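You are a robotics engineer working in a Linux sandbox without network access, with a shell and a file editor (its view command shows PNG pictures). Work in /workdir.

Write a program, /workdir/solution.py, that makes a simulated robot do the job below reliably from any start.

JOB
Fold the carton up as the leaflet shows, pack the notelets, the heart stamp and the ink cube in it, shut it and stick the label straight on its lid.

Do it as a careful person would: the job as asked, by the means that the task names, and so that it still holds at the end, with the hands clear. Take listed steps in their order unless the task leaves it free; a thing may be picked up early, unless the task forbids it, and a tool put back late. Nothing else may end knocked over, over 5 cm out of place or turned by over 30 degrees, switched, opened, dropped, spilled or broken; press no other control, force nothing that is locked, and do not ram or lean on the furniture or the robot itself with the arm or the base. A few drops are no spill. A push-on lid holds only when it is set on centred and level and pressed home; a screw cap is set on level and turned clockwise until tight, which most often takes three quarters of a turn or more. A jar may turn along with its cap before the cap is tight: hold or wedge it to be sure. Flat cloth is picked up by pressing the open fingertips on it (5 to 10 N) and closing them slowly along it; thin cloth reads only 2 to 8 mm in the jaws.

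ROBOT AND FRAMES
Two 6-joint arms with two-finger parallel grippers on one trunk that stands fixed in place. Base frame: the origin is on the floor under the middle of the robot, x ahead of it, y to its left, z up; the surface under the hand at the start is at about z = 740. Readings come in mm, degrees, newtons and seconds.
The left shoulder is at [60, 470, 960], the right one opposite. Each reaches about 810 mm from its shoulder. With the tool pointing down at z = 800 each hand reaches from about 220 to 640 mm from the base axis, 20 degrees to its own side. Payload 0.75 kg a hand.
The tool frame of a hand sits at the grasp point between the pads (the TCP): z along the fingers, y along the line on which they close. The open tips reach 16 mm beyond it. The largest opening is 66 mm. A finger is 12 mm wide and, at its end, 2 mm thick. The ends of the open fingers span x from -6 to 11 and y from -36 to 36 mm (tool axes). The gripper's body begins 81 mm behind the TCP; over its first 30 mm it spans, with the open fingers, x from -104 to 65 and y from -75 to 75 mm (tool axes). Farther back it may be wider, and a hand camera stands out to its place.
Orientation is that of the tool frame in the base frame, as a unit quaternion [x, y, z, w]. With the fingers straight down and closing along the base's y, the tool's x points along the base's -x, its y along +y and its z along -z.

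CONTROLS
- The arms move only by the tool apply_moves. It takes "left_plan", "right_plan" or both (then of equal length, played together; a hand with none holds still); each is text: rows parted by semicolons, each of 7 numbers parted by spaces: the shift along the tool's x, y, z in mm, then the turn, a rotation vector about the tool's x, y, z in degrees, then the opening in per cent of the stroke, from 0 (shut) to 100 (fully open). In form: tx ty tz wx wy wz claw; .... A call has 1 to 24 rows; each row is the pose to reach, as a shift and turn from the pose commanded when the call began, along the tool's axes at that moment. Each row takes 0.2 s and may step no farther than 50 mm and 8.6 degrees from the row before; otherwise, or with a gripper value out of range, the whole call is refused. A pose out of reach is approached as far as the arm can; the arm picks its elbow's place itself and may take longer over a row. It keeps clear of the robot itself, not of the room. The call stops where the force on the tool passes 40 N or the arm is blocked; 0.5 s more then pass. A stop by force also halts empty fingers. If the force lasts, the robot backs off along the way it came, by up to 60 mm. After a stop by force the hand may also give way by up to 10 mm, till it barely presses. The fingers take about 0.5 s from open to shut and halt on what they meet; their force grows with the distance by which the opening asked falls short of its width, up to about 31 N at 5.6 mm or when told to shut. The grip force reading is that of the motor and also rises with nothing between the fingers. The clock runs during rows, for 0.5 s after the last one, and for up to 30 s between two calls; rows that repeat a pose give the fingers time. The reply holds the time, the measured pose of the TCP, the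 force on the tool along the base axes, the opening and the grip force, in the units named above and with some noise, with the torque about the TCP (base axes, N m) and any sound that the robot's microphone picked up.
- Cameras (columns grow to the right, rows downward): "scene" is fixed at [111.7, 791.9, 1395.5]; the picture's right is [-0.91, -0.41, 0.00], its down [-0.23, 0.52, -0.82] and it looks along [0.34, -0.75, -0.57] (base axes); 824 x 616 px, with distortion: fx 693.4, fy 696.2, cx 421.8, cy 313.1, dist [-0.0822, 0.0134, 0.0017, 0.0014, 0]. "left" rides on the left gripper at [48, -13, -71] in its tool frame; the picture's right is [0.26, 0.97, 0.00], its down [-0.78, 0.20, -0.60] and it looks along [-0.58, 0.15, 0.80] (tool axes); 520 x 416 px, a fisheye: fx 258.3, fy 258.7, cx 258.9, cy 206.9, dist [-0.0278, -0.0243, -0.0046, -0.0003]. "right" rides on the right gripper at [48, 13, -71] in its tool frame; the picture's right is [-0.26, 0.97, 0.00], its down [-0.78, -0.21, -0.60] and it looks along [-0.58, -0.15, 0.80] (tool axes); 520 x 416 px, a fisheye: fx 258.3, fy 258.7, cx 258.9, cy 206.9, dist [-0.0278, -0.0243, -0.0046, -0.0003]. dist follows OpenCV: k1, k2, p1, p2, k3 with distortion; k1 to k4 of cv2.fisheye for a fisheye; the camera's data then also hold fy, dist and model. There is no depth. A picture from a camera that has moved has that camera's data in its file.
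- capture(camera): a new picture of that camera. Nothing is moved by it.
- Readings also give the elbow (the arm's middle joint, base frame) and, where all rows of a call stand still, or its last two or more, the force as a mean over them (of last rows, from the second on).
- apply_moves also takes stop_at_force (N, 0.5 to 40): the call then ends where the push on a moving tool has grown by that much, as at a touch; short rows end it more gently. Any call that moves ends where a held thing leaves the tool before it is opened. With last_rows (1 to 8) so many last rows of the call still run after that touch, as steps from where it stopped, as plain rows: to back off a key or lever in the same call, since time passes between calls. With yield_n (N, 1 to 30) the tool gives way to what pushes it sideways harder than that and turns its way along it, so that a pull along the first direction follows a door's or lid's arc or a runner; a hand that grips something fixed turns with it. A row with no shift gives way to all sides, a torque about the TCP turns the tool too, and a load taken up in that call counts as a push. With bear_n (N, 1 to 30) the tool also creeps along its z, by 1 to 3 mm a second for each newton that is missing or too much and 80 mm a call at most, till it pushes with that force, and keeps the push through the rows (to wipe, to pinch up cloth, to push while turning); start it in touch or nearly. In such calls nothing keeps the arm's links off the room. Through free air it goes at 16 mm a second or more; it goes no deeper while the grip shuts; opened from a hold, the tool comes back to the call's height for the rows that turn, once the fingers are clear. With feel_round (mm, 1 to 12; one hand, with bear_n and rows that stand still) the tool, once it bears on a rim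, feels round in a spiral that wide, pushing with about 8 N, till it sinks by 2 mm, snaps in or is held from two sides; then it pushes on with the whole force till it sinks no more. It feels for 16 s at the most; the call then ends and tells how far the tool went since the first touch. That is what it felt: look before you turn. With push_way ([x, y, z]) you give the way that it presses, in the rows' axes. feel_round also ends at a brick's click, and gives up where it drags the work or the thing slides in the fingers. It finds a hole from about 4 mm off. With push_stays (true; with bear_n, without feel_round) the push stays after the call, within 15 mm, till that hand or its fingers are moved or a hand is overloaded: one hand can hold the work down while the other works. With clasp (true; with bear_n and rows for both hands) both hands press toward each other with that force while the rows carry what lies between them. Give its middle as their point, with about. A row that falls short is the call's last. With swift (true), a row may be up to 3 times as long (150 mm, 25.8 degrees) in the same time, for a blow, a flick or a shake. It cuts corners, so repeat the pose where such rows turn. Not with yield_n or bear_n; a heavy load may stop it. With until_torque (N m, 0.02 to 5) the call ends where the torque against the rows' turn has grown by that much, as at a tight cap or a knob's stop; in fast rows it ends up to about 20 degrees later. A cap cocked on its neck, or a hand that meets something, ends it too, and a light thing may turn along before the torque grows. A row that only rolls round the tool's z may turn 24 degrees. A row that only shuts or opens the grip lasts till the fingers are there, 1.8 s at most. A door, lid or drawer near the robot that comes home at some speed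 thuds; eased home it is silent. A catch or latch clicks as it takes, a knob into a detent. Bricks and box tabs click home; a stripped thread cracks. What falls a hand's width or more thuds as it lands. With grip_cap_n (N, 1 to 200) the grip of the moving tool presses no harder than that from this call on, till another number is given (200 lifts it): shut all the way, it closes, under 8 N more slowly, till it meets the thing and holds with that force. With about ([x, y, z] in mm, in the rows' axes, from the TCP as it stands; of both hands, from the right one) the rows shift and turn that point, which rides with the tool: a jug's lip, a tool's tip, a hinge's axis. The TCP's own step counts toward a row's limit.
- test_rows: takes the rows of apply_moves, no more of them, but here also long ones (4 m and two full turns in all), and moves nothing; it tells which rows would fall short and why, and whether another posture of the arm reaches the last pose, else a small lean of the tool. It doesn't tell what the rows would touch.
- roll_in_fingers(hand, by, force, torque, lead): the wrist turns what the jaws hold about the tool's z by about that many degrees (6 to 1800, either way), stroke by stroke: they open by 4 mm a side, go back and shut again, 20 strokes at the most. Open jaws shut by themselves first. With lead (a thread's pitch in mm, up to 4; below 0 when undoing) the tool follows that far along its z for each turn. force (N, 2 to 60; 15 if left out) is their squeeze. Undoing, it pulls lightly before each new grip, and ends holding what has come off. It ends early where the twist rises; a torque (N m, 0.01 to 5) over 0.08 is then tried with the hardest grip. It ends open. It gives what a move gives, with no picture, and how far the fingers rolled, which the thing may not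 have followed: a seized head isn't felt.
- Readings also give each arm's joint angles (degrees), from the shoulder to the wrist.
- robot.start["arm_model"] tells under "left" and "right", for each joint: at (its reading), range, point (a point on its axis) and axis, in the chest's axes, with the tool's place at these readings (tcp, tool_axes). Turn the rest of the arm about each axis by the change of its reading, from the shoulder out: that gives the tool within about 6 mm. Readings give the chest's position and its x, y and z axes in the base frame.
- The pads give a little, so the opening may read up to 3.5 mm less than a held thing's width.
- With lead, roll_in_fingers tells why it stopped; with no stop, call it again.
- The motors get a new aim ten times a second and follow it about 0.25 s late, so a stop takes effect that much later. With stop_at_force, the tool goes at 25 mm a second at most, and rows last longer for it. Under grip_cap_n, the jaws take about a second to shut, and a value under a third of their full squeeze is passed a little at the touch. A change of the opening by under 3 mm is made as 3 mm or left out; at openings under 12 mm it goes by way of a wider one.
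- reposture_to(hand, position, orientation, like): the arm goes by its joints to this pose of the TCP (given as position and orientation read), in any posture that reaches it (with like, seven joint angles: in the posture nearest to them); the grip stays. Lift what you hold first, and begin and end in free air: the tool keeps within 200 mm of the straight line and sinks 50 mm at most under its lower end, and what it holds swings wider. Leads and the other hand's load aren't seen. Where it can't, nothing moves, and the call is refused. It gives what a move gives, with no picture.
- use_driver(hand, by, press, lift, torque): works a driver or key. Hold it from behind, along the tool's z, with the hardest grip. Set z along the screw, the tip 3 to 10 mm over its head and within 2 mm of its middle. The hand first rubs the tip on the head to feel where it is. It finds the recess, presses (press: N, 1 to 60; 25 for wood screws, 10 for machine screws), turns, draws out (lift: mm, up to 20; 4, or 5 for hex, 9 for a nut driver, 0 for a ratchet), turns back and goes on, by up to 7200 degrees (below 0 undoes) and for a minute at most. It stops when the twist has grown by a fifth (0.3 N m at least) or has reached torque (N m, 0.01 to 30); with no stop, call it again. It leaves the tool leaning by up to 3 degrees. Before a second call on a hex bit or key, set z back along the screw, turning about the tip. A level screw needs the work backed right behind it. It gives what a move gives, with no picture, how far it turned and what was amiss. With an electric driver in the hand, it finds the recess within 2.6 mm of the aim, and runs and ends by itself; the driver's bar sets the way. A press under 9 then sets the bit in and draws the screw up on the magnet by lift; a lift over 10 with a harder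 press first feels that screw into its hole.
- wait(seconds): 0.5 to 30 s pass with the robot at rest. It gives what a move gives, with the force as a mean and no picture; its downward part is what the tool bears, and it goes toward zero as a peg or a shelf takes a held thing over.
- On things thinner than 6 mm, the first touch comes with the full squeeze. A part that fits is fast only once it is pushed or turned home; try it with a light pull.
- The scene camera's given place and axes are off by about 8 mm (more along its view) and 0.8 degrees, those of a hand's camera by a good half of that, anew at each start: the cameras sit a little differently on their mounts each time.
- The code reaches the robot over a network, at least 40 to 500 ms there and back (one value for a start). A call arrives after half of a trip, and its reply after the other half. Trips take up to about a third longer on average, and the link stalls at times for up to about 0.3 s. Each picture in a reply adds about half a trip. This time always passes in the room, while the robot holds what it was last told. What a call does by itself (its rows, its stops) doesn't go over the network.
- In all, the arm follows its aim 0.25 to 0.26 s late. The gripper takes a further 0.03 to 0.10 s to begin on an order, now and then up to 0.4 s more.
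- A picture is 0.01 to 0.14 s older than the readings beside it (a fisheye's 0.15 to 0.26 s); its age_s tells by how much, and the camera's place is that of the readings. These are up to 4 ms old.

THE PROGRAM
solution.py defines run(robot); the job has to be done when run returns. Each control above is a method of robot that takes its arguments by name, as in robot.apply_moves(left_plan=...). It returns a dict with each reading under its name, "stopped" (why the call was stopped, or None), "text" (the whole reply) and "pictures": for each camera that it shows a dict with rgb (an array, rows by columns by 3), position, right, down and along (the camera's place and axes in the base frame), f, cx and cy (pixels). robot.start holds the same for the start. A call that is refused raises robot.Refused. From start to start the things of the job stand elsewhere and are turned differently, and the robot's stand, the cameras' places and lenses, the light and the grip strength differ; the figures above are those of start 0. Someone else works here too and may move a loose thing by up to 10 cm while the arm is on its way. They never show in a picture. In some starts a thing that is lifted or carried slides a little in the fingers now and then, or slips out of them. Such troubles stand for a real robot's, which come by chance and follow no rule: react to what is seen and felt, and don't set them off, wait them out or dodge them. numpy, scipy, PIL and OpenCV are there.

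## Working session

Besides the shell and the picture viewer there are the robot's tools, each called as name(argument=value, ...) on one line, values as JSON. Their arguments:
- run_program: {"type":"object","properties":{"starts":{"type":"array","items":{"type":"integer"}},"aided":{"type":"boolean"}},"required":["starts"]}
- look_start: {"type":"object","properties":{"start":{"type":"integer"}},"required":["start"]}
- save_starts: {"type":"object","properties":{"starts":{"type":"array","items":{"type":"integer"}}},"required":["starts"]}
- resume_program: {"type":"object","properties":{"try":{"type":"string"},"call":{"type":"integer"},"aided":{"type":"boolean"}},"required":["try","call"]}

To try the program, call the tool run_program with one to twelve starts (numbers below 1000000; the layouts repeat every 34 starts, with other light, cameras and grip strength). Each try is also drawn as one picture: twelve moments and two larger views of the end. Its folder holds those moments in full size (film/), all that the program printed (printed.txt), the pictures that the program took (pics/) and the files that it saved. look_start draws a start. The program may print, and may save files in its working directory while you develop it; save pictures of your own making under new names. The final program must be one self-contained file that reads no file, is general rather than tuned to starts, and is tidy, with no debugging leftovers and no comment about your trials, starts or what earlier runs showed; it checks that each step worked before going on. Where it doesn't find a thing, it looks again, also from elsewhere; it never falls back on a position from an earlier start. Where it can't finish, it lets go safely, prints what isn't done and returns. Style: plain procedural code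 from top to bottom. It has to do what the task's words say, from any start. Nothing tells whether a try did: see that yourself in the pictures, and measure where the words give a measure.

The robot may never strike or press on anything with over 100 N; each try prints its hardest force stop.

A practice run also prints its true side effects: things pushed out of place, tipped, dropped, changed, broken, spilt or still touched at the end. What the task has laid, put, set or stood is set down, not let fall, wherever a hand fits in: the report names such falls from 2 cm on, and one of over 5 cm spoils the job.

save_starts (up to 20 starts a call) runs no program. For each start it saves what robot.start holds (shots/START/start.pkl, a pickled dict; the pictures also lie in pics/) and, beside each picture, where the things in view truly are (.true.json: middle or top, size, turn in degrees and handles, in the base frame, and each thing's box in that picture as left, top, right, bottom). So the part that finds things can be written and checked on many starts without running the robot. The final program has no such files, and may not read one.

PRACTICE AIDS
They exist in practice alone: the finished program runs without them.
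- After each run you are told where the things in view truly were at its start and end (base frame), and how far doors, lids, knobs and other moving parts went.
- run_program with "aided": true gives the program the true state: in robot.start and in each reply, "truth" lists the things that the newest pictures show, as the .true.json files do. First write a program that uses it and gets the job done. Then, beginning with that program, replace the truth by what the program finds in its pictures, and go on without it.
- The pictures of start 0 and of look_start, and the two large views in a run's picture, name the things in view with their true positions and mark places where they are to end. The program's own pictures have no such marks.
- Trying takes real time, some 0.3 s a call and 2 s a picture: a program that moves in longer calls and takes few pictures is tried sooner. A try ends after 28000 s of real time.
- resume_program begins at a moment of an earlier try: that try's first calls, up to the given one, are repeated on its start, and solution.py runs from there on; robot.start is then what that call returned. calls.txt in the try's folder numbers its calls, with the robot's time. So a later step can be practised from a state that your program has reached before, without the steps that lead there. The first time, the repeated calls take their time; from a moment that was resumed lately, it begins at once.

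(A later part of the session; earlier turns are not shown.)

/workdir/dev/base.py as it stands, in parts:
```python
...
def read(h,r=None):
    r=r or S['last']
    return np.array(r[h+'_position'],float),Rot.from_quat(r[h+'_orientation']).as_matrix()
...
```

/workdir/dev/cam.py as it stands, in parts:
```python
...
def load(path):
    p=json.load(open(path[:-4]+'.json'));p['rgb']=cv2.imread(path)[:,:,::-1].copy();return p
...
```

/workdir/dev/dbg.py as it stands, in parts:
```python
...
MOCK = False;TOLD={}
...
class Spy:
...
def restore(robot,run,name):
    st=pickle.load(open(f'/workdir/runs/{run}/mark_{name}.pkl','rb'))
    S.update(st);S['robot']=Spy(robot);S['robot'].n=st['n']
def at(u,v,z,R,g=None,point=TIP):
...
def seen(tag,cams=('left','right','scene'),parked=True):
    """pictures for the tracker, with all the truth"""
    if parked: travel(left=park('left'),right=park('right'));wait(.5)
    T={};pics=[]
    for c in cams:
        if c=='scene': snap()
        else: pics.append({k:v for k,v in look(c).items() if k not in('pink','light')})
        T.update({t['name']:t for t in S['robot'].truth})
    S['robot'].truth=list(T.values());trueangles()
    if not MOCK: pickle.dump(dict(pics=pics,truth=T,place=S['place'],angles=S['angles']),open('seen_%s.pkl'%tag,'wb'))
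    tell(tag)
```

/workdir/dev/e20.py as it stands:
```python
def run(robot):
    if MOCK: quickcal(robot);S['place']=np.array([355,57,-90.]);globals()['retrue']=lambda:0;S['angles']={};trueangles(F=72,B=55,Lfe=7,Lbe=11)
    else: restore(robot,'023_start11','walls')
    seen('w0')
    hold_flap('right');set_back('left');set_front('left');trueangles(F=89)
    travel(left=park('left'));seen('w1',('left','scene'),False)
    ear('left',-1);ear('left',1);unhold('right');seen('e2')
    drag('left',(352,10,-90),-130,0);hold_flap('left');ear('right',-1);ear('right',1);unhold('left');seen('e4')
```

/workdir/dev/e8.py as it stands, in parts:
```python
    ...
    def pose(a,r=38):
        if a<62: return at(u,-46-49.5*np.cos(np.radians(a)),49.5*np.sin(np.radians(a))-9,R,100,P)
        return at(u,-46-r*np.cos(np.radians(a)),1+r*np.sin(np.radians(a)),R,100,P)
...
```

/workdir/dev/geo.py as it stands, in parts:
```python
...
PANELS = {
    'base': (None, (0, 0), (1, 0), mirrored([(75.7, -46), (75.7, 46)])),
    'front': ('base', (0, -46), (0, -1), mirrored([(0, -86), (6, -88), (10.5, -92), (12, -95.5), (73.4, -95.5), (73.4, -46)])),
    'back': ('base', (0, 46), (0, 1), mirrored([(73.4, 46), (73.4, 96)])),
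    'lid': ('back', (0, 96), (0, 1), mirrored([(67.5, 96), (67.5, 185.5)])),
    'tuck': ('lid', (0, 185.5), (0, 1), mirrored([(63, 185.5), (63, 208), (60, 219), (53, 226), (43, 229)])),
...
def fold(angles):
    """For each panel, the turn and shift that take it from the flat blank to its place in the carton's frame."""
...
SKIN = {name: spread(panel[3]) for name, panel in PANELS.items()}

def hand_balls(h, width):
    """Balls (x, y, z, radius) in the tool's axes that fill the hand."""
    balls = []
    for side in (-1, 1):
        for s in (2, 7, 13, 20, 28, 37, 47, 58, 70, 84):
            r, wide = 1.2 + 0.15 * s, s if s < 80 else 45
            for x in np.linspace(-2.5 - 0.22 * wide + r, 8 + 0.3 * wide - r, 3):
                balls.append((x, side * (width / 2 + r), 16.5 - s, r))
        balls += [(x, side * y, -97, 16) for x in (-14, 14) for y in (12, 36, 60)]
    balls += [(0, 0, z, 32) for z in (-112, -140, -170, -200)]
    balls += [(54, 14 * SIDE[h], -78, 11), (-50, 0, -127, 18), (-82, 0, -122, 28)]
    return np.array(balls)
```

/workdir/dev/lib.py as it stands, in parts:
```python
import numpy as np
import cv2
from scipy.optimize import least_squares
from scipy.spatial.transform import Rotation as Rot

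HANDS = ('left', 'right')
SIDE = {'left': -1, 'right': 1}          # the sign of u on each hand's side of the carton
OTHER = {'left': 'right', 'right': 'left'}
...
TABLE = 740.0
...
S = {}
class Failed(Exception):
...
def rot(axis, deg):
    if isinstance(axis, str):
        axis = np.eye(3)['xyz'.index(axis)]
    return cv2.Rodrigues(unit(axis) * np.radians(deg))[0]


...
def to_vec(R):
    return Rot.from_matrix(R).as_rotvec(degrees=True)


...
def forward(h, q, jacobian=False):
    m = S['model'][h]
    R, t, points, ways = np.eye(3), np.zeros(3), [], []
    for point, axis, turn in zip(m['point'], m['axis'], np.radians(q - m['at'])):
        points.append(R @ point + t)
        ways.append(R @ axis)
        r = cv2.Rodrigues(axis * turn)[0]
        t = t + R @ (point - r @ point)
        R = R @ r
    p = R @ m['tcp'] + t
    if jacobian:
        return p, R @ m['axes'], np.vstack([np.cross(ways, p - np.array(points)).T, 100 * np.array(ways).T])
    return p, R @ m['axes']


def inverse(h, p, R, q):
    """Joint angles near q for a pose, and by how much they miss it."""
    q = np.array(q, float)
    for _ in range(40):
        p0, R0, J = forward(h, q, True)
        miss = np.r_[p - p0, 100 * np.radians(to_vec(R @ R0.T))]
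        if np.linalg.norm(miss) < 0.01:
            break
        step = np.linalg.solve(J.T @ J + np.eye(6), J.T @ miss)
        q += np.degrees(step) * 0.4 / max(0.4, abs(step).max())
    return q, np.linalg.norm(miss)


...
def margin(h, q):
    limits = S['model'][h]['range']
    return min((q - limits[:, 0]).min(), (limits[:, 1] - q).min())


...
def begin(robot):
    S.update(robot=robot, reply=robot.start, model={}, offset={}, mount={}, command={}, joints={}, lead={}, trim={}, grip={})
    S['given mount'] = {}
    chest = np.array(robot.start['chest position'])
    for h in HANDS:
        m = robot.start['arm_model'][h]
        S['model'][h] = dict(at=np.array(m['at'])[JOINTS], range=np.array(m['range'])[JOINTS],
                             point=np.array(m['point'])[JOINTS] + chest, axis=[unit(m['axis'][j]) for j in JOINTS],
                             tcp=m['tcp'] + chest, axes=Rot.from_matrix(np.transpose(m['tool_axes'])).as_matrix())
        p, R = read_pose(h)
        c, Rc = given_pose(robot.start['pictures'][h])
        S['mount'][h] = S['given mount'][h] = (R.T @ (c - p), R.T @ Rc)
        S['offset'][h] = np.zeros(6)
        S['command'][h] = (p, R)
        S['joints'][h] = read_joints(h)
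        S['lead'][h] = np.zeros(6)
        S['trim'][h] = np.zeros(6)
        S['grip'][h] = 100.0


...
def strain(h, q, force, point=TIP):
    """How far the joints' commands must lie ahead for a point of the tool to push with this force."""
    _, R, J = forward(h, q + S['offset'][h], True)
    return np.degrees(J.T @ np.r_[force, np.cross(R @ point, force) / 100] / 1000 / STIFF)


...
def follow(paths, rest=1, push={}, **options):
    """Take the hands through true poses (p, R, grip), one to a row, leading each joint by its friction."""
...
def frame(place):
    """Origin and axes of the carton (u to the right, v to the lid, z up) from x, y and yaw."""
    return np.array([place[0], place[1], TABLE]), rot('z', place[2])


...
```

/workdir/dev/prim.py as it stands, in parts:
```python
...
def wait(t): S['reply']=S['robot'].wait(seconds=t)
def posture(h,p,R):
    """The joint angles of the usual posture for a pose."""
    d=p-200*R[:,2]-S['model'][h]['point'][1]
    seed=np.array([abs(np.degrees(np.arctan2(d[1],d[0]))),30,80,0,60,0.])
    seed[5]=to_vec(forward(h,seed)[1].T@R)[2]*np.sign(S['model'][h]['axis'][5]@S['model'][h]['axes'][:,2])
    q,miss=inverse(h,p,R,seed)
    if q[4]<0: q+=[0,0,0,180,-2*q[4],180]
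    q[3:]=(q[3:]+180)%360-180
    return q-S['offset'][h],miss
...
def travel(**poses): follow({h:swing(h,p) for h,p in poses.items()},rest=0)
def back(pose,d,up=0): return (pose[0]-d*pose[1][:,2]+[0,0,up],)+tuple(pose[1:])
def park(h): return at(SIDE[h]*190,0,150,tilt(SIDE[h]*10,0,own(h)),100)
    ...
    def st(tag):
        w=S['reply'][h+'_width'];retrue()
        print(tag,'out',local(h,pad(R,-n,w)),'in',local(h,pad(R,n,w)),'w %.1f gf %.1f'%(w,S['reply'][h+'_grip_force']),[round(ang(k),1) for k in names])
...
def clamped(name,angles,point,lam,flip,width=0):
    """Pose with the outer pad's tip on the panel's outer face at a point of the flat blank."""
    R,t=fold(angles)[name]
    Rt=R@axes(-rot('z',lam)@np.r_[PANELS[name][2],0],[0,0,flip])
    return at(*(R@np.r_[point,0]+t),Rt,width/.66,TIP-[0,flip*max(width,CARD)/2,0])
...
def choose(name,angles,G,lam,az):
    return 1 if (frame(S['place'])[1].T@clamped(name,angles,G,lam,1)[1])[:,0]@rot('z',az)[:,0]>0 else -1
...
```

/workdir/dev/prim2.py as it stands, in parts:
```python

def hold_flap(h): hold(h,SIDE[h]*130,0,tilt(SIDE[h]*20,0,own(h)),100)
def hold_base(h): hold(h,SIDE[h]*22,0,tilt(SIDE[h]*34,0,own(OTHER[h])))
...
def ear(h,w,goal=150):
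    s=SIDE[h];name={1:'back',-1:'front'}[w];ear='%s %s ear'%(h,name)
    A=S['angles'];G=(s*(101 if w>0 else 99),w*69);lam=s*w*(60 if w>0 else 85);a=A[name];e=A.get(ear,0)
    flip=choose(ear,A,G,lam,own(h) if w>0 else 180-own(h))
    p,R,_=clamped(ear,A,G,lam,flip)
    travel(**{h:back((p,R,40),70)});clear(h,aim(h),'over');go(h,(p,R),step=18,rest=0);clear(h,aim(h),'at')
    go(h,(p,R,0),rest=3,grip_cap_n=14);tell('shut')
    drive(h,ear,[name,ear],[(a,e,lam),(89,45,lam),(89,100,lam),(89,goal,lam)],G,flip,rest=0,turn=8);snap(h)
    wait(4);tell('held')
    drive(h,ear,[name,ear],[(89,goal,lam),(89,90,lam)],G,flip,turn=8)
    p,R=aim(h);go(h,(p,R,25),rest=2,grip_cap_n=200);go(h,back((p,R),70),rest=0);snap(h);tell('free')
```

```bash
cd /workdir/dev; sed -i 's/lam=s\*w\*(60 if w>0 else 85);a=A\[name\];e=A.get/lam=s*w*(73 if w>0 else 83);a=A[name];e=A.get/; s/SIDE\[h\]\*130,0,tilt(SIDE\[h\]\*20/SIDE[h]*143,0,tilt(SIDE[h]*20/' prim2.py; ./b e20.py 11 70 | grep -v "^B=\|^F=\|angle" | tail -38 | sed 's/| . lim [0-9]* plat [0-9]* table 4. out 23.*| hands/| hands/'
```

```text
[68] shut |  | [362  33 741] -90 t0 | L[-98.8 -43.3  23.8] e[-0. -0. -0.] w0 R[143.  -0.   4.] e[ 0. -0. -0.] w66
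left front ear [89. 45. 83.] | L lim 40 plat 97 table 71 out 124 q105 9 45 85 | hands 120
left front ear [ 89. 100.  83.] | L lim 34 plat 104 table 71 out 90 q92 4 56 37 | hands 75
left front ear [ 89. 150.  83.] | L lim 32 plat 83 table 71 out 71 q88 -2 60 -4 front:1 | hands 21
[71] held |  | [362  33 741] -90 t0 | L[-51.2 -33.6  24. ] e[-0. -0. -0.] w0 R[143.  -0.   4.] e[ 0. -0. -0.] w66
left front ear [89. 90. 83.] | L lim 35 plat 106 table 71 out 97 q94 6 54 45 | hands 83
[75] free |  | [362  33 741] -90 t0 | L[-73.4 -13.5  93.8] e[-0. -0. -0.] w16 R[143.  -0.   4.] e[ 0. -0. -0.] w66
over | L lim 49 plat 165 table 132 out 0 q107 18 43 -56 | hands 159
at | L lim 39 plat 139 table 65 out 151 q105 21 34 -58 left wing:0 | hands 124
[78] shut |  | [362  33 741] -90 t0 | L[-100.5   41.1   23.8] e[-0. -0. -0.] w0 R[143.  -0.   4.] e[ 0. -0. -0.] w66
left back ear [ 89.  45. -73.] | L lim 42 plat 120 table 66 out 137 q110 2 26 -2 | hands 129
left back ear [ 89. 100. -73.] | L lim 36 plat 112 table 67 out 88 q98 -22 43 79 | hands 74
left back ear [ 89. 150. -73.] | L lim 24 plat 125 table 66 out 56 q75 -16 67 121 back:5 lid:5 | hands 63
[81] held |  | [362  33 741] -90 t0 | L[-49.5  32.6  24. ] e[-0. -0. -0.] w0 R[143.  -0.   4.] e[ 0. -0. -0.] w66
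left back ear [ 89.  90. -73.] | L lim 38 plat 108 table 67 out 97 q102 -21 38 68 | hands 83
[85] free |  | [362  33 741] -90 t0 | L[-73.4  -0.5  91.5] e[-0. -0. -0.] w16 R[143.  -0.   4.] e[ 0. -0. -0.] w66
[92] e2 |  | [362  33 741] -90 t0 |
[99] dragged |  | [362  33 741] -90 t0 | L[-130.    -0.    91.5] e[-0. -0. -0.] w66
over | R lim 33 plat 103 table 139 out 0 q101 4 50 142 | hands 146
at | R lim 33 plat 59 table 70 out 128 q101 5 40 142 | hands 139
[107] shut |  | [362  33 741] -90 t0 | L[-143.   -0.    4.] e[ 0.  0. -0.] w66 R[ 99.  -46.4  23.7] e[ 0. -0. -0.] w0
right front ear [ 89.  45. -83.] | R lim 33 plat 94 table 71 out 124 q91 8 50 93 | hands 120
right front ear [ 89. 100. -83.] | R lim 25 plat 101 table 71 out 90 q76 5 64 42 | hands 75
right front ear [ 89. 150. -83.] | R lim 22 plat 80 table 71 out 71 q70 -1 69 -0 front:1 | hands 21
[110] held |  | [362  33 741] -90 t0 | L[-143.   -0.    4.] e[ 0.  0. -0.] w66 R[ 51.2 -33.6  24. ] e[ 0. -0. -0.] w0
right front ear [ 89.  90. -83.] | R lim 27 plat 103 table 71 out 97 q79 6 62 51 | hands 83
[114] free |  | [362  33 741] -90 t0 | L[-143.   -0.    4.] e[ 0.  0. -0.] w66 R[ 73.4 -13.5  93.8] e[ 0. -0. -0.] w16
over | R lim 41 plat 176 table 132 out 0 q92 18 50 -59 | hands 160
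at | R lim 32 plat 148 table 65 out 147 q90 20 42 -60 right wing:-7 | hands 123
[117] shut |  | [362  33 741] -90 t0 | L[-143.   -0.    4.] e[ 0.  0. -0.] w66 R[101.   46.4  23.7] e[ 0. -0. -0.] w0
right back ear [89. 45. 73.] | R lim 35 plat 117 table 66 out 137 q97 -2 32 7 | hands 129
right back ear [ 89. 100.  73.] | R lim 28 plat 109 table 67 out 88 q82 -19 51 80 | hands 74
right back ear [ 89. 150.  73.] | R lim 13 plat 122 table 66 out 56 q52 -14 80 122 back:5 lid:5 | hands 63
[120] held |  | [362  33 741] -90 t0 | L[-143.   -0.    4.] e[ 0.  0. -0.] w66 R[49.5 32.6 24. ] e[ 0. -0. -0.] w0
right back ear [89. 90. 73.] | R lim 30 plat 105 table 67 out 97 q87 -19 46 70 | hands 83
[124] free |  | [362  33 741] -90 t0 | L[-143.   -0.    4.] e[ 0.  0. -0.] w66 R[73.4 -0.5 91.5] e[ 0. -0. -0.] w16
[131] e4 |  | [362  33 741] -90 t0 |
start 11 time 227 calls 131
```

```bash
cd /workdir/dev; python3 - <<'E'
s=open('prim2.py').read()
s=s.replace("""lam=s*w*(73 if w>0 else 83);a=A[name];e=A.get(ear,0)""","""lam=s*w*(56 if w>0 else 83);l2=s*w*(73 if w>0 else 83);a=A[name];e=A.get(ear,0)""")
s=s.replace("[(a,e,lam),(89,45,lam),(89,100,lam),(89,goal,lam)]","[(a,e,lam),(89,45,l2),(89,100,l2),(89,goal,l2)]").replace("[(89,goal,lam),(89,90,lam)]","[(89,goal,l2),(89,90,l2)]")
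open('prim2.py','w').write(s)
E
./b e20.py 11 70 | grep  "^at\|back ear\|start" | sed 's/| . lim [0-9]* plat [0-9]* table 4. out 23.*| hands/| hands/'
```

```text
at | L lim 44 plat 67 table 70 out 131 q113 8 36 125 | hands 138
at | L lim 40 plat 130 table 55 out 202 q115 67 27 -106 | hands 168
left back ear [ 89.  45. -73.] | L lim 42 plat 120 table 66 out 137 q110 2 26 -2 | hands 129
left back ear [ 89. 100. -73.] | L lim 36 plat 112 table 67 out 88 q98 -22 43 79 | hands 74
left back ear [ 89. 150. -73.] | L lim 24 plat 125 table 66 out 56 q75 -16 67 121 back:5 lid:5 | hands 63
left back ear [ 89.  90. -73.] | L lim 38 plat 108 table 67 out 97 q102 -21 38 68 | hands 83
at | R lim 33 plat 59 table 70 out 128 q101 5 40 142 | hands 139
at | R lim 33 plat 145 table 54 out 207 q101 55 34 -97 | hands 170
right back ear [89. 45. 73.] | R lim 35 plat 117 table 66 out 137 q97 -2 32 7 | hands 129
right back ear [ 89. 100.  73.] | R lim 28 plat 109 table 67 out 88 q82 -19 51 80 | hands 74
right back ear [ 89. 150.  73.] | R lim 13 plat 122 table 66 out 56 q52 -14 80 122 back:5 lid:5 | hands 63
right back ear [89. 90. 73.] | R lim 30 plat 105 table 67 out 97 q87 -19 46 70 | hands 83
start 11 time 229 calls 131
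```

resume_program(try="023_start11", call=131, aided=true)

```text
start 11: the program ran to its end; ended at 430 s after 112 calls; force stops 0; side effects: none; picture: runs/034_start11/film.png
truly, at the start (base frame, mm): carton middle [362.0, 33.0, 741.0], turned -90.0 degrees; notelets middle [407.0, -319.0, 755.0], turned -87.0 degrees; carton inside top [366.0, 33.0, 742.0], turned -90.0 degrees; heart stamp middle [497.0, -330.0, 757.0], turned -98.0 degrees; ink cube middle [577.0, -316.0, 755.0], turned -85.0 degrees; label middle [378.0, 384.0, 815.0], turned -123.0 degrees; carton left outer wall middle [362.0, 134.0, 741.0], turned to -0.0 degrees (shut 90.0, open 0.0); carton left front ear middle [292.0, 126.0, 741.0], turned to -0.0 degrees (shut 90.0, open 0.0); carton left wall top middle [362.0, 162.0, 741.0], turned to -0.0 degrees (shut 90.0, open 0.0); carton front wall middle [291.0, 33.0, 741.0], turned to 0.0 degrees (shut 90.0, open 0.0); carton left inner wall middle [362.0, 188.0, 741.0], turned to -0.0 degrees (shut 90.0, open 0.0); carton left back ear middle [431.0, 126.0, 741.0], turned to 0.0 degrees (shut 90.0, open 0.0); carton back wall middle [433.0, 33.0, 741.0], turned to -0.0 degrees (shut 90.0, open 0.0); carton right front ear middle [292.0, -60.0, 741.0], turned to -0.0 degrees (shut 90.0, open 0.0); carton left lid wing middle [504.0, 119.0, 741.0], turned to 0.0 degrees (shut 90.0, open 0.0); carton right outer wall middle [362.0, -68.0, 741.0], turned to -0.0 degrees (shut 90.0, open 0.0)
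truly, at the end (base frame, mm): carton middle [355.0, 11.0, 741.0], turned -89.0 degrees; notelets middle [407.0, -319.0, 755.0], turned -87.0 degrees; carton inside top [359.0, 11.0, 742.0], turned -89.0 degrees; heart stamp middle [497.0, -330.0, 757.0], turned -98.0 degrees; ink cube middle [577.0, -316.0, 755.0], turned -85.0 degrees; label middle [378.0, 384.0, 815.0], turned -123.0 degrees; carton left lid wing middle [446.0, 98.0, 820.0], turned to 0.4 degrees (shut 90.0, open 0.0); carton right inner wall middle [358.0, -144.0, 742.0], turned to 1.0 degrees (shut 90.0, open 0.0); carton right lid wing middle [450.0, -73.0, 819.0], turned to -1.4 degrees (shut 90.0, open 0.0); carton left inner wall middle [351.0, 166.0, 741.0], turned to 0.8 degrees (shut 90.0, open 0.0); carton right wall top middle [357.0, -117.0, 742.0], turned to -1.0 degrees (shut 90.0, open 0.0); carton left wall top middle [352.0, 139.0, 741.0], turned to -0.6 degrees (shut 90.0, open 0.0); carton right front ear middle [329.0, -65.0, 765.0], turned to 83.8 degrees (shut 90.0, open 0.0); carton left back ear middle [407.0, 105.0, 763.0], turned to -8.1 degrees (shut 90.0, open 0.0); carton right back ear middle [413.0, -80.0, 762.0], turned to -13.7 degrees (shut 90.0, open 0.0); carton left front ear middle [326.0, 86.0, 765.0], turned to 83.8 degrees (shut 90.0, open 0.0)
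truly, parts that move: carton left outer wall turns from 90 (shut) to 0 (open) degrees: -0 at the start, -3 to 1 on the way, -0.4 at the end; carton left front ear turns from 90 (shut) to 0 (open) degrees: -0 at the start, -44.8 to 144.8 on the way, 83.8 at the end; carton left wall top turns from 90 (shut) to 0 (open) degrees: -0 at the start, -0.9 to 1.3 on the way, -0.6 at the end; carton front wall turns from 90 (shut) to 0 (open) degrees: 0 at the start, 0 to 157 on the way, 88.7 at the end; carton left inner wall turns from 90 (shut) to 0 (open) degrees: -0 at the start, -0.1 to 1.1 on the way, 0.8 at the end; carton left back ear turns from 90 (shut) to 0 (open) degrees: 0 at the start, -46.1 to 11.3 on the way, -8.1 at the end; carton back wall turns from 90 (shut) to 0 (open) degrees: -0 at the start, -0 to 106.6 on the way, 75.2 at the end; carton right front ear turns from 90 (shut) to 0 (open) degrees: -0 at the start, -43.6 to 143.8 on the way, 83.8 at the end
.1 -2.1] w66
[164] F 9.0 angle 147.6 | F=150 Lfe=-12 Lout=0 Rfe=-12 | [353  56 741] -90 t0 | L[-31.4 -16.2  20.4] e[-1.4 -3.1  0.4] w0 R[148.   -3.1   2.7] e[ 2.8 -2.  -2.1] w66
F=149.7
[166] F 13.9 angle 153.5 | F=155 Lfe=-30 Rfe=-28 | [353  56 741] -90 t0 | L[-31.8 -14.2  17.3] e[-1.8 -1.1 -2.7] w0 R[148.   -3.1   2.7] e[ 2.8 -2.  -2.1] w66
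F=154.9
[168] F 13.4 angle 154.7 | Lfe=-39 Rfe=-37 | [353  56 741] -90 t0 | L[-32.  -13.9  16.6] e[-2.  -0.8 -3.4] w0 R[148.   -3.1   2.7] e[ 2.8 -2.  -2.1] w66
F=156.2
[170] F 11.9 angle 155.4 | F=157 Lfe=-44 Rfe=-42 | [353  56 741] -90 t0 | L[-32.1 -13.8  16.2] e[-2.1 -0.7 -3.8] w0 R[148.   -3.1   2.7] e[ 2.8 -2.  -2.1] w66
F=156.9
[176] w1 | F=93 Rfe=-20 | [354  56 741] -90 t0 | R[147.   -2.3   2.8] e[ 2.9 -2.1 -2. ] w66
[180] shut | Lfe=-12 | [354  56 741] -90 t0 | L[-97.3 -51.2  24.8] e[ 1.2 -1.2  0.8] w1 R[146.9  -2.4   2.8] e[ 2.8 -2.2 -2. ] w66
[183] held | F=88 Lfe=145 | [355  56 741] -91 t0 | L[-52.8 -31.2  24.9] e[-1.6  2.4  1. ] w1 R[147.2  -2.3   2.8] e[ 3.1 -2.1 -2. ] w66
[187] free | Lfe=84 | [355  56 741] -91 t0 | L[-72.6 -14.1  95.2] e[ 0.8 -0.6  1.4] w17 R[147.2  -2.4   2.8] e[ 3.1 -2.2 -2. ] w66
[190] shut |  | [352  54 741] -89 t0 | L[-94.6  49.1  28. ] e[5.8 5.7 3.8] w0 R[147.7  -2.2   2.9] e[ 3.6 -2.  -1.9] w66
[193] held | B=76 lid=-32 | [352  54 741] -89 t0 | L[-48.3  32.7  25.8] e[1.2 0.1 1.8] w0 R[147.7  -2.2   2.9] e[ 3.6 -2.  -1.9] w66
[197] free |  | [352  54 741] -89 t0 | L[-73.9  -0.1  92. ] e[-0.5  0.4  0.5] w16 R[147.7  -2.2   2.9] e[ 3.6 -2.  -1.9] w66
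[204] e2 |  | [352  54 741] -89 t0 |
[211] dragged |  | [353  11 741] -89 t0 | L[-129.7   -4.4   93.1] e[ 0.1 -0.5  1.7] w66
[219] shut |  | [353  12 741] -89 t0 | L[-145.7   -6.3    2.1] e[-2.9 -3.6 -3.3] w66 R[ 94.8 -54.4  24.9] e[-2.7  0.9  1.3] w1
[222] held | Rfe=144 | [356  11 741] -88 t0 | L[-145.8   -6.3    2.1] e[-3.  -3.6 -3.3] w66 R[ 53.9 -29.1  25.6] e[2.7 4.5 1.6] w1
[226] free | Rfe=84 | [356  11 741] -88 t0 | L[-145.8   -6.4    2.1] e[-3.  -3.8 -3.4] w66 R[ 73.6 -16.3  90.3] e[ 0.2 -2.8 -3.5] w16
[229] shut | Lbe=-8 | [355  11 742] -89 t0 | L[-145.9   -6.4    2.1] e[-3.1 -3.7 -3.3] w66 R[101.3  71.5  34. ] e[ 2.2 15.2 10.5] w0
[232] held | lid=-34 | [355  11 741] -89 t0 | L[-145.9   -6.5    2.1] e[-3.1 -3.8 -3.3] w66 R[48.1 31.9 24.7] e[-1.4 -0.7  0.7] w0
[236] free | Rbe=-14 | [355  11 741] -89 t0 | L[-145.9   -6.5    2.1] e[-3.1 -3.8 -3.3] w66 R[73.4 -1.7 88.6] e[-0.  -1.2 -2.9] w16
[243] e4 |  | [355  11 741] -89 t0 |
```

```bash
cd /workdir/runs/034_start11; head -22 printed.txt | cut -c1-190; ls pics | tr '\n' ' '
```

```text
[136] w0 | Lbe=11 Lfe=8 | [355  57 741] -90 t0 |
[143] shut | B=63 | [355  56 741] -90 t0 | L[-48.5  88.6  82.4] e[-0.5 -2.2 -3.2] w1 R[147.7  -2.7   2.8] e[ 2.5 -1.5 -2. ] w66
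[145] upright | B=90 Rout=-3 | [355  56 744] -90 t0 | L[-48.4  45.   96. ] e[ 0.3 -1.6 -0.7] w1 R[147.7  -2.8   2.8] e[ 2.5 -1.6 -2. ] w66
[147] 125 | B=107 lid=-13 | [352  56 743] -89 t0 | L[-49.1  24.8  92.4] e[-1.1  7.5  4.7] w1 R[147.6  -3.1   2.8] e[ 2.4 -1.9 -2. ] w66
[149] F 12.0 angle 152.9 | Lbe=-13 lid=-61 Rbe=-13 Rout=0 | [352  56 741] -89 t0 | L[-47.6   0.2  68.8] e[ 0.4 -0.5  0.9] w1 R[147.7  -3.    2.7] e[ 2.5 -1.8 -2.1] w66
B=nan lid=-61.0
[151] F 13.9 angle 158.8 | Lbe=-31 lid=-67 Rbe=-30 | [352  56 741] -89 t0 | L[-47.7  -2.2  64. ] e[ 0.3 -2.9 -3.9] w1 R[147.8  -3.    2.7] e[ 2.6 -1.8 -2.1] w66
B=nan lid=-66.6
[153] F 10.5 angle 160.6 | Lbe=-43 Rbe=-42 | [352  56 741] -89 t0 | L[-47.6  -3.   62.6] e[ 0.4 -3.7 -5.3] w1 R[147.8  -3.    2.7] e[ 2.6 -1.8 -2.1] w66
B=nan lid=-67.4
[155] F 5.5 angle 160.9 | Lbe=-46 Rbe=-46 | [352  56 741] -89 t0 | L[-47.6  -3.6  62.3] e[ 0.4 -4.3 -5.6] w1 R[147.8  -3.1   2.7] e[ 2.6 -2.  -2.1] w66
B=nan lid=-67.2
[162] 125 | B=83 F=129 Lbe=-15 Lfe=5 Lout=-3 Rbe=-21 | [353  56 742] -90 t1 | L[-28.9 -23.6  35.7] e[1.1 2.5 2.6] w0 R[147.9  -3.2   2.7] e[ 2.7 -2.1 -2.1] w66
[164] F 9.0 angle 147.6 | F=150 Lfe=-12 Lout=0 Rfe=-12 | [353  56 741] -90 t0 | L[-31.4 -16.2  20.4] e[-1.4 -3.1  0.4] w0 R[148.   -3.1   2.7] e[ 2.8 -2.  -2.1] w66
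F=149.7
[166] F 13.9 angle 153.5 | F=155 Lfe=-30 Rfe=-28 | [353  56 741] -90 t0 | L[-31.8 -14.2  17.3] e[-1.8 -1.1 -2.7] w0 R[148.   -3.1   2.7] e[ 2.8 -2.  -2.1] w66
F=154.9
[168] F 13.4 angle 154.7 | Lfe=-39 Rfe=-37 | [353  56 741] -90 t0 | L[-32.  -13.9  16.6] e[-2.  -0.8 -3.4] w0 R[148.   -3.1   2.7] e[ 2.8 -2.  -2.1] w66
F=156.2
[170] F 11.9 angle 155.4 | F=157 Lfe=-44 Rfe=-42 | [353  56 741] -90 t0 | L[-32.1 -13.8  16.2] e[-2.1 -0.7 -3.8] w0 R[148.   -3.1   2.7] e[ 2.8 -2.  -2.1] w66
F=156.9
[176] w1 | F=93 Rfe=-20 | [354  56 741] -90 t0 | R[147.   -2.3   2.8] e[ 2.9 -2.1 -2. ] w66
167_left.json 167_left.png 168_right.json 168_right.png 169_scene.json 169_scene.png 181_left.json 181_left.png 183_left.json 183_left.png 185_left.json 185_left.png 187_left.json 187_left.png 189_left.json 189_left.png 199_left.json 199_left.png 201_left.json 201_left.png 203_left.json 203_left.png 206_left.json 206_left.png 211_left.json 211_left.png 212_scene.json 212_scene.png 219_left.json 219_left.png 224_left.json 224_left.png 230_left.json 230_left.png 235_left.json 235_left.png 241_left.json 241_left.png 242_right.json 242_right.png 243_scene.json 243_scene.png 261_right.json 261_right.png 267_right.json 267_right.png 272_right.json 272_right.png 278_right.json 278_right.png 283_left.json 283_left.png 284_right.json 284_right.png 285_scene.json 285_scene.png 
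```

View /workdir/runs/034_start11/film.png

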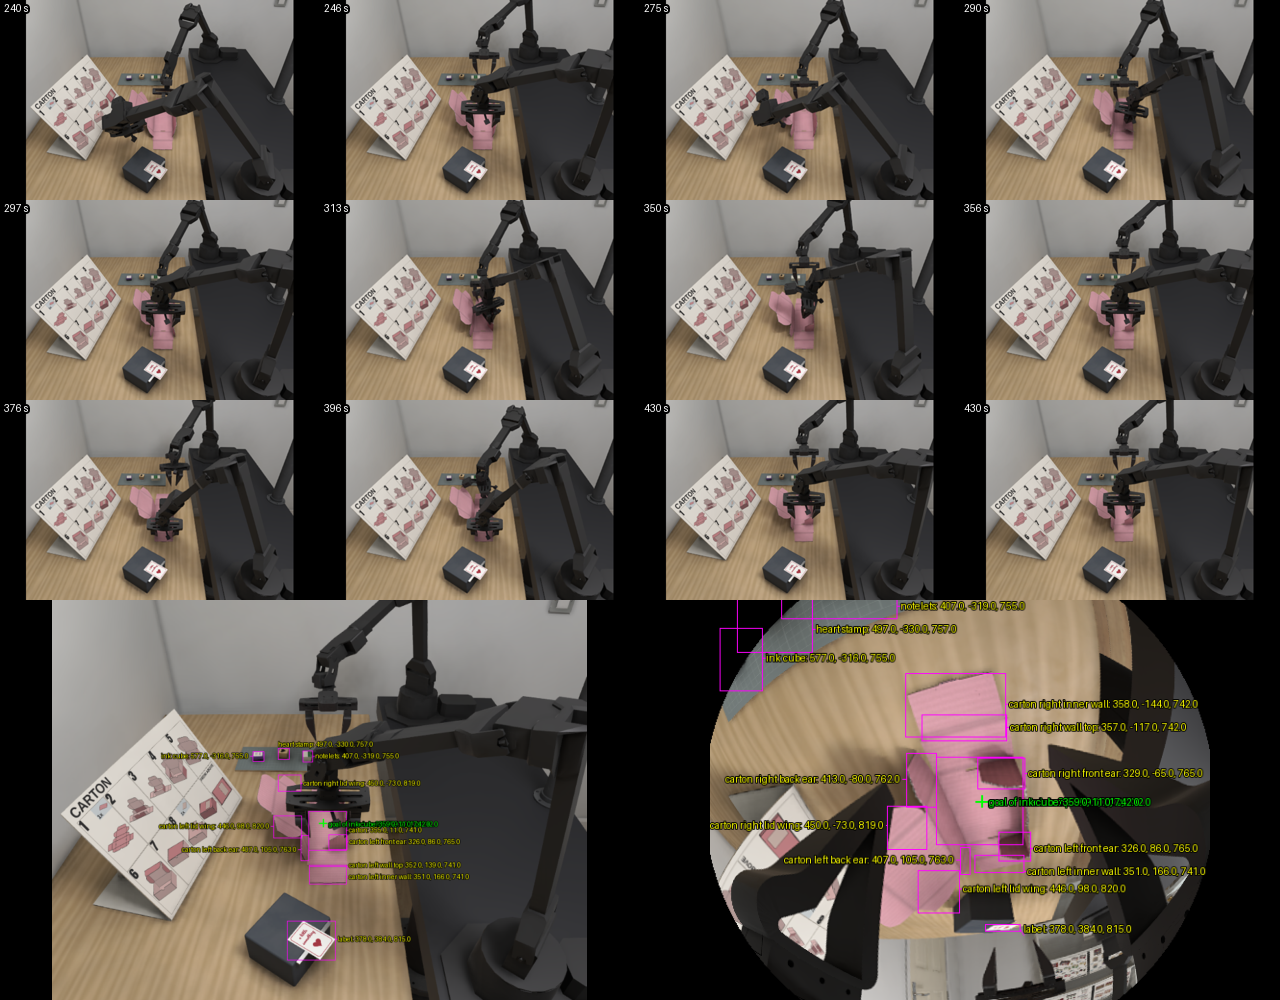

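```bash
cd /workdir/dev; cat > safe.py <<'E'

# ---------------------------------------------------------------- moving through free air

def body(h, q, grip):
    """Balls that fill the hand and the forearm, in the base frame."""
    p, R, _, joints = forward(h, q + S['offset'][h], True)
    balls = hand_balls(h, round(grip * 0.66))
    arm = [np.r_[joints[4] + (joints[2] - joints[4]) * k, 36] for k in np.linspace(0, 1, 8)]
    return np.vstack([np.c_[balls[:, :3] @ R.T + p, balls[:, 3]], arm])


def surroundings(skip=()):
    """Points on the carton and on the things round it."""
    origin, M = frame(S['place'])
    poses = fold(S['angles'])
    points = [(SKIN[name] @ poses[name][0].T + poses[name][1]) @ M.T + origin for name in PANELS if name not in skip]
    return cKDTree(np.vstack(points + list(S['things'].values())))


def room(h, q, grip, tree):
    """How far the hand in this posture is from the nearest thing."""
    balls, others = body(h, q, grip), body(OTHER[h], S['joints'][OTHER[h]], S['grip'][OTHER[h]])
    centres, radii = balls[:, :3], balls[:, 3]
    stand = np.hypot(np.maximum(centres[:, 0] - 180, 0), np.maximum(centres[:, 2] - 833, 0))
    gaps = np.minimum.reduce([tree.query(centres)[0], stand, centres[:, 2] - TABLE, (cdist(centres, others[:, :3]) - others[:, 3]).min(1)])
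    return (gaps - radii).min()


def posture(h, p, R):
    """The joint angles of the usual posture for a pose, or None if it is out of reach."""
    m = S['model'][h]
    d = p - 200 * R[:, 2] - m['point'][1]
    seed = np.array([abs(np.degrees(np.arctan2(d[1], d[0]))), 30, 80, 0, 60, 0.0])
    seed[5] = to_vec(forward(h, seed)[1].T @ R)[2] * np.sign(m['axis'][5] @ m['axes'][:, 2])
    q, miss = inverse(h, p, R, seed)
    if q[4] < 0:
        q += [0, 0, 0, 180, -2 * q[4], 180]
    q[3:] = (q[3:] + 180) % 360 - 180
    q -= S['offset'][h]
    return q if miss < 1 and margin(h, q) > 1.5 else None


def swing(h, stops):
    """Joint angles, one set to a row, through the given ones."""
    rows = []
    for a, b in zip(stops, stops[1:]):
        (p0, R0), (p1, R1) = forward(h, a), forward(h, b)
        n = int(max(abs(b - a).max() / 7.5, np.linalg.norm(p1 - p0) / 42, np.linalg.norm(to_vec(R0.T @ R1)) / 7.5)) + 1
        rows += [a + (b - a) * t for t in np.arange(1, n + 1) / n]
    return rows


def travel(h, pose):
    """Take a hand to a pose by the shortest of several ways that keeps clear of things."""
    start, goal = S['joints'][h], posture(h, *pose[:2])
    if goal is None:
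        raise Failed('the %s hand does not reach %s' % (h, np.round(pose[0])))
    grip = pose[2] if len(pose) > 2 else S['grip'][h]
    tree = surroundings()
    vias = []
    for q in (start, goal):
        p, R = forward(h, q + S['offset'][h])
        shifts = [[0, 0, 45], [0, 0, 100], [0, 0, 160], -50 * R[:, 2], [-25, -SIDE[h] * 70, 60], [-50, -SIDE[h] * 110, 130]]
        vias.append([[]] + [[v] for v in (posture(h, p + shift, R) for shift in shifts) if v is not None])
    ways = sorted((swing(h, [start] + a + b + [goal]) for a in vias[0] for b in vias[1]), key=len)
    first, last = room(h, start, S['grip'][h], tree), room(h, goal, grip, tree)
    best = (-np.inf, None)
    for way in ways:
        spare = np.inf
        for i, q in enumerate(way):
            wanted = min(18, first + 3 * i, last + 3 * (len(way) - 1 - i))
            spare = min(spare, room(h, q, grip if i > 1 else S['grip'][h], tree) - wanted)
            if spare <= best[0]:
                break
        else:
            best = (spare, way)
        if best[0] > -2:
            break
    if best[0] < -4 or last < 4: print('   TRAVEL', h, 'spare %.0f first %.0f last %.0f' % (best[0], first, last))
    follow({h: [forward(h, q + S['offset'][h]) + (grip if i else S['grip'][h],) for i, q in enumerate(best[1] + [goal])]}, rest=0)
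E
python3 - <<'E'
import re
s=open('lib.py').read()
s=s.replace("from scipy.spatial.transform import","from scipy.spatial import cKDTree\nfrom scipy.spatial.distance import cdist\nfrom scipy.spatial.transform import")
s=s.replace("import numpy as np\n","from functools import lru_cache\n\nimport numpy as np\n",1)
s=s.replace("100 * np.array(ways).T])\n","100 * np.array(ways).T]), points\n")
s=s.replace("p0, R0, J = forward(h, q, True)","p0, R0, J, _ = forward(h, q, True)").replace("_, R, J = forward(","_, R, J, _ = forward(")
s=s.replace("trim={}, grip={})","trim={}, grip={}, angles={}, things={})")
open('lib.py','w').write(s)
s=open('geo.py').read()
s=s.replace("def hand_balls","@lru_cache(None)\ndef hand_balls")
open('geo.py','w').write(s)
s=open('prim.py').read()
a=s.index('def posture');b=s.index('def back(')
s=s[:a]+s[b:]
s=re.sub(r"travel\(\*\*\{h:(.*?)\}\)",r"travel(h,\1)",s)
open('prim.py','w').write(s)
s=open('prim2.py').read()
s=re.sub(r"travel\(\*\*\{h:(.*?)\}\)",r"travel(h,\1)",s)
open('prim2.py','w').write(s)
s=open('dbg.py').read()
s=s.replace("travel(left=park('left'),right=park('right'));wait(.5)","[travel(h,park(h)) for h in HANDS];wait(.5)")
s=s.replace("S.update(st);S['robot']=Spy(robot);S['robot'].n=st['n']","S.update(st);S['robot']=Spy(robot);S['robot'].n=st['n'];S.setdefault('things',{});true_things(int(run.split('start')[1]))")
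s+='''
def box_points(c,size,yaw,step=12):
    g=np.stack(np.meshgrid(*[np.linspace(-a/2,a/2,int(a/step)+2) for a in size]),-1).reshape(-1,3)
    g=g[(abs(g)>=np.array(size)/2-1e-6).any(1)]
    return g@rot('z',yaw).T+c
def true_things(n):
    T=pickle.load(open('/workdir/dev/truth.pkl','rb'))[n%34]
    l=T['label'];c=np.r_[l['centre'][:2],TABLE+38]+48*rot('z',l['yaw']+90)[:,0]
    S['things']['feeder']=box_points(c,(120,118,76),l['yaw']);S['things']['label']=box_points(np.array(l['centre']),(48,70,1),l['yaw'])
    for k in('notelets','heart stamp','ink cube'): S['things'][k]=box_points(np.array(T[k]['centre']),T[k]['size'],T[k]['yaw'])
def fake(robot,run,name):
    """mock stand-in for a resume"""
    restore(robot,run,name);globals()['retrue']=lambda:0
    for h in HANDS:
        p,R=forward(h,S['joints'][h]);S['command'][h]=(p,R);S['trim'][h]*=0
        robot.state[h+'_position']=list(p);robot.state[h+'_orientation']=list(Rot.from_matrix(R).as_quat());robot.state[h+'_joint angles']=list(np.insert(S['joints'][h],2,0))
    S['reply']=robot.state
def resume(robot,run,name): (fake if MOCK else restore)(robot,run,name)
'''
open('dbg.py','w').write(s)
E
sed -i 's/geo.py dbg.py/geo.py safe.py dbg.py/' b
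python3 - <<'E'
import pickle
T=pickle.load(open('truth.pkl','rb'));print(type(T),list(T[11].keys()));print(T[11]['label'],T[11]['notelets'])
E
grep -n "travel(" prim.py prim2.py | grep -v "travel(h," | head
```

```text
<class 'dict'> ['carton', 'notelets', 'carton inside', 'heart stamp', 'ink cube', 'label', 'carton left outer wall', 'carton left front ear', 'carton left wall top', 'carton front wall', 'carton left inner wall', 'carton left back ear', 'carton back wall', 'carton right front ear', 'carton left lid wing', 'carton right outer wall']
{'name': 'label', 'centre': [378.0, 384.0, 815.0], 'size': [48.0, 70.0, 0.0], 'yaw': -123.0, 'tilt': 0, 'foot_top_z': [815.0, 816.0], 'box': [419, 157, 461, 209]} {'name': 'notelets', 'centre': [407.0, -319.0, 755.0], 'size': [36.0, 56.0, 18.0], 'yaw': -87.0, 'tilt': 0, 'foot_top_z': [746.0, 764.0], 'box': [5, 79, 41, 133]}
```

```bash
cd /workdir/dev; cat > t1.py <<'E'
def run(robot):
    resume(robot,'034_start11',176);A=S['angles'];print(A)
    for lid in(-34,-10):
      for e in(-20,0):
        A.update({'back':87,'lid':lid,'left back ear':e})
        for lam in (40,48,56,65):
            G=(-101,67);l=-lam;flip=choose('left back ear',A,G,l,180)
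            p,R,_=clamped('left back ear',A,G,l,flip);tree=surroundings(['left back ear','base','left outer','left top'])
            out=[]
            for d in (0,20,40,60,80):
                q=posture('left',*back((p,R),d))
                out.append('%.0f'%room('left',q,40,tree) if q is not None else 'x')
            B=body('left',posture('left',p,R),40);low=B[B[:,2]-B[:,3]<822];o,M=frame(S['place'])
            print(lid,e,lam,out,'out',(-((low[:,:3]-o)@M)[:,0]+low[:,3]).max().round(),posture('left',p,R))
E
./b t1.py 11 30
```

```text
{'left front ear': -11.4, 'left outer': 0.3, 'left top': -0.1, 'front': 92.6, 'left inner': 0.9, 'left back ear': 11.3, 'right inner': 1.0, 'right top': -0.9, 'back': 83.2, 'right outer': -0.1, 'right
-34 -20 40 ['8', '-2', '-3', '-6', '5'] out 224.0 [  20.8   45.1   94.5   62.3   63.2 -129.4]
-34 -20 48 ['12', '2', '2', '14', '28'] out 210.0 [  23.5   42.3   94.7   54.9   58.5 -121.9]
-34 -20 56 ['9', '10', '15', '19', '25'] out 205.0 [  26.5   40.1   94.2   46.2   54.8 -113. ]
-34 -20 65 ['1', '0', '3', '8', '13'] out 196.0 [  30.1   38.6   92.9   34.9   52.6 -101.5]
-34 0 40 ['13', '9', '1', '-3', '9'] out 230.0 [  22.7   37.5  111.6   82.8   47.7 -134.8]
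-34 0 48 ['18', '18', '10', '16', '31'] out 213.0 [  25.5   35.1  109.9   71.5   42.2 -121.8]
-34 0 56 ['12', '16', '20', '26', '34'] out 207.0 [  28.5   33.7  107.2   57.    39.1 -105.9]
-34 0 65 ['1', '6', '11', '17', '25'] out 198.0 [ 32.   33.3 103.3  39.   39.3 -86.7]
-10 -20 40 ['8', '-2', '-3', '-6', '5'] out 224.0 [  20.8   45.1   94.5   62.3   63.2 -129.4]
-10 -20 48 ['12', '2', '2', '14', '28'] out 210.0 [  23.5   42.3   94.7   54.9   58.5 -121.9]
-10 -20 56 ['18', '10', '18', '28', '33'] out 205.0 [  26.5   40.1   94.2   46.2   54.8 -113. ]
-10 -20 65 ['4', '14', '16', '18', '22'] out 196.0 [  30.1   38.6   92.9   34.9   52.6 -101.5]
-10 0 40 ['13', '9', '1', '-3', '9'] out 230.0 [  22.7   37.5  111.6   82.8   47.7 -134.8]
-10 0 48 ['18', '18', '10', '16', '31'] out 213.0 [  25.5   35.1  109.9   71.5   42.2 -121.8]
-10 0 56 ['19', '22', '24', '28', '33'] out 207.0 [  28.5   33.7  107.2   57.    39.1 -105.9]
-10 0 65 ['6', '13', '15', '17', '22'] out 198.0 [ 32.   33.3 103.3  39.   39.3 -86.7]
start 11 time 0 calls 0
```

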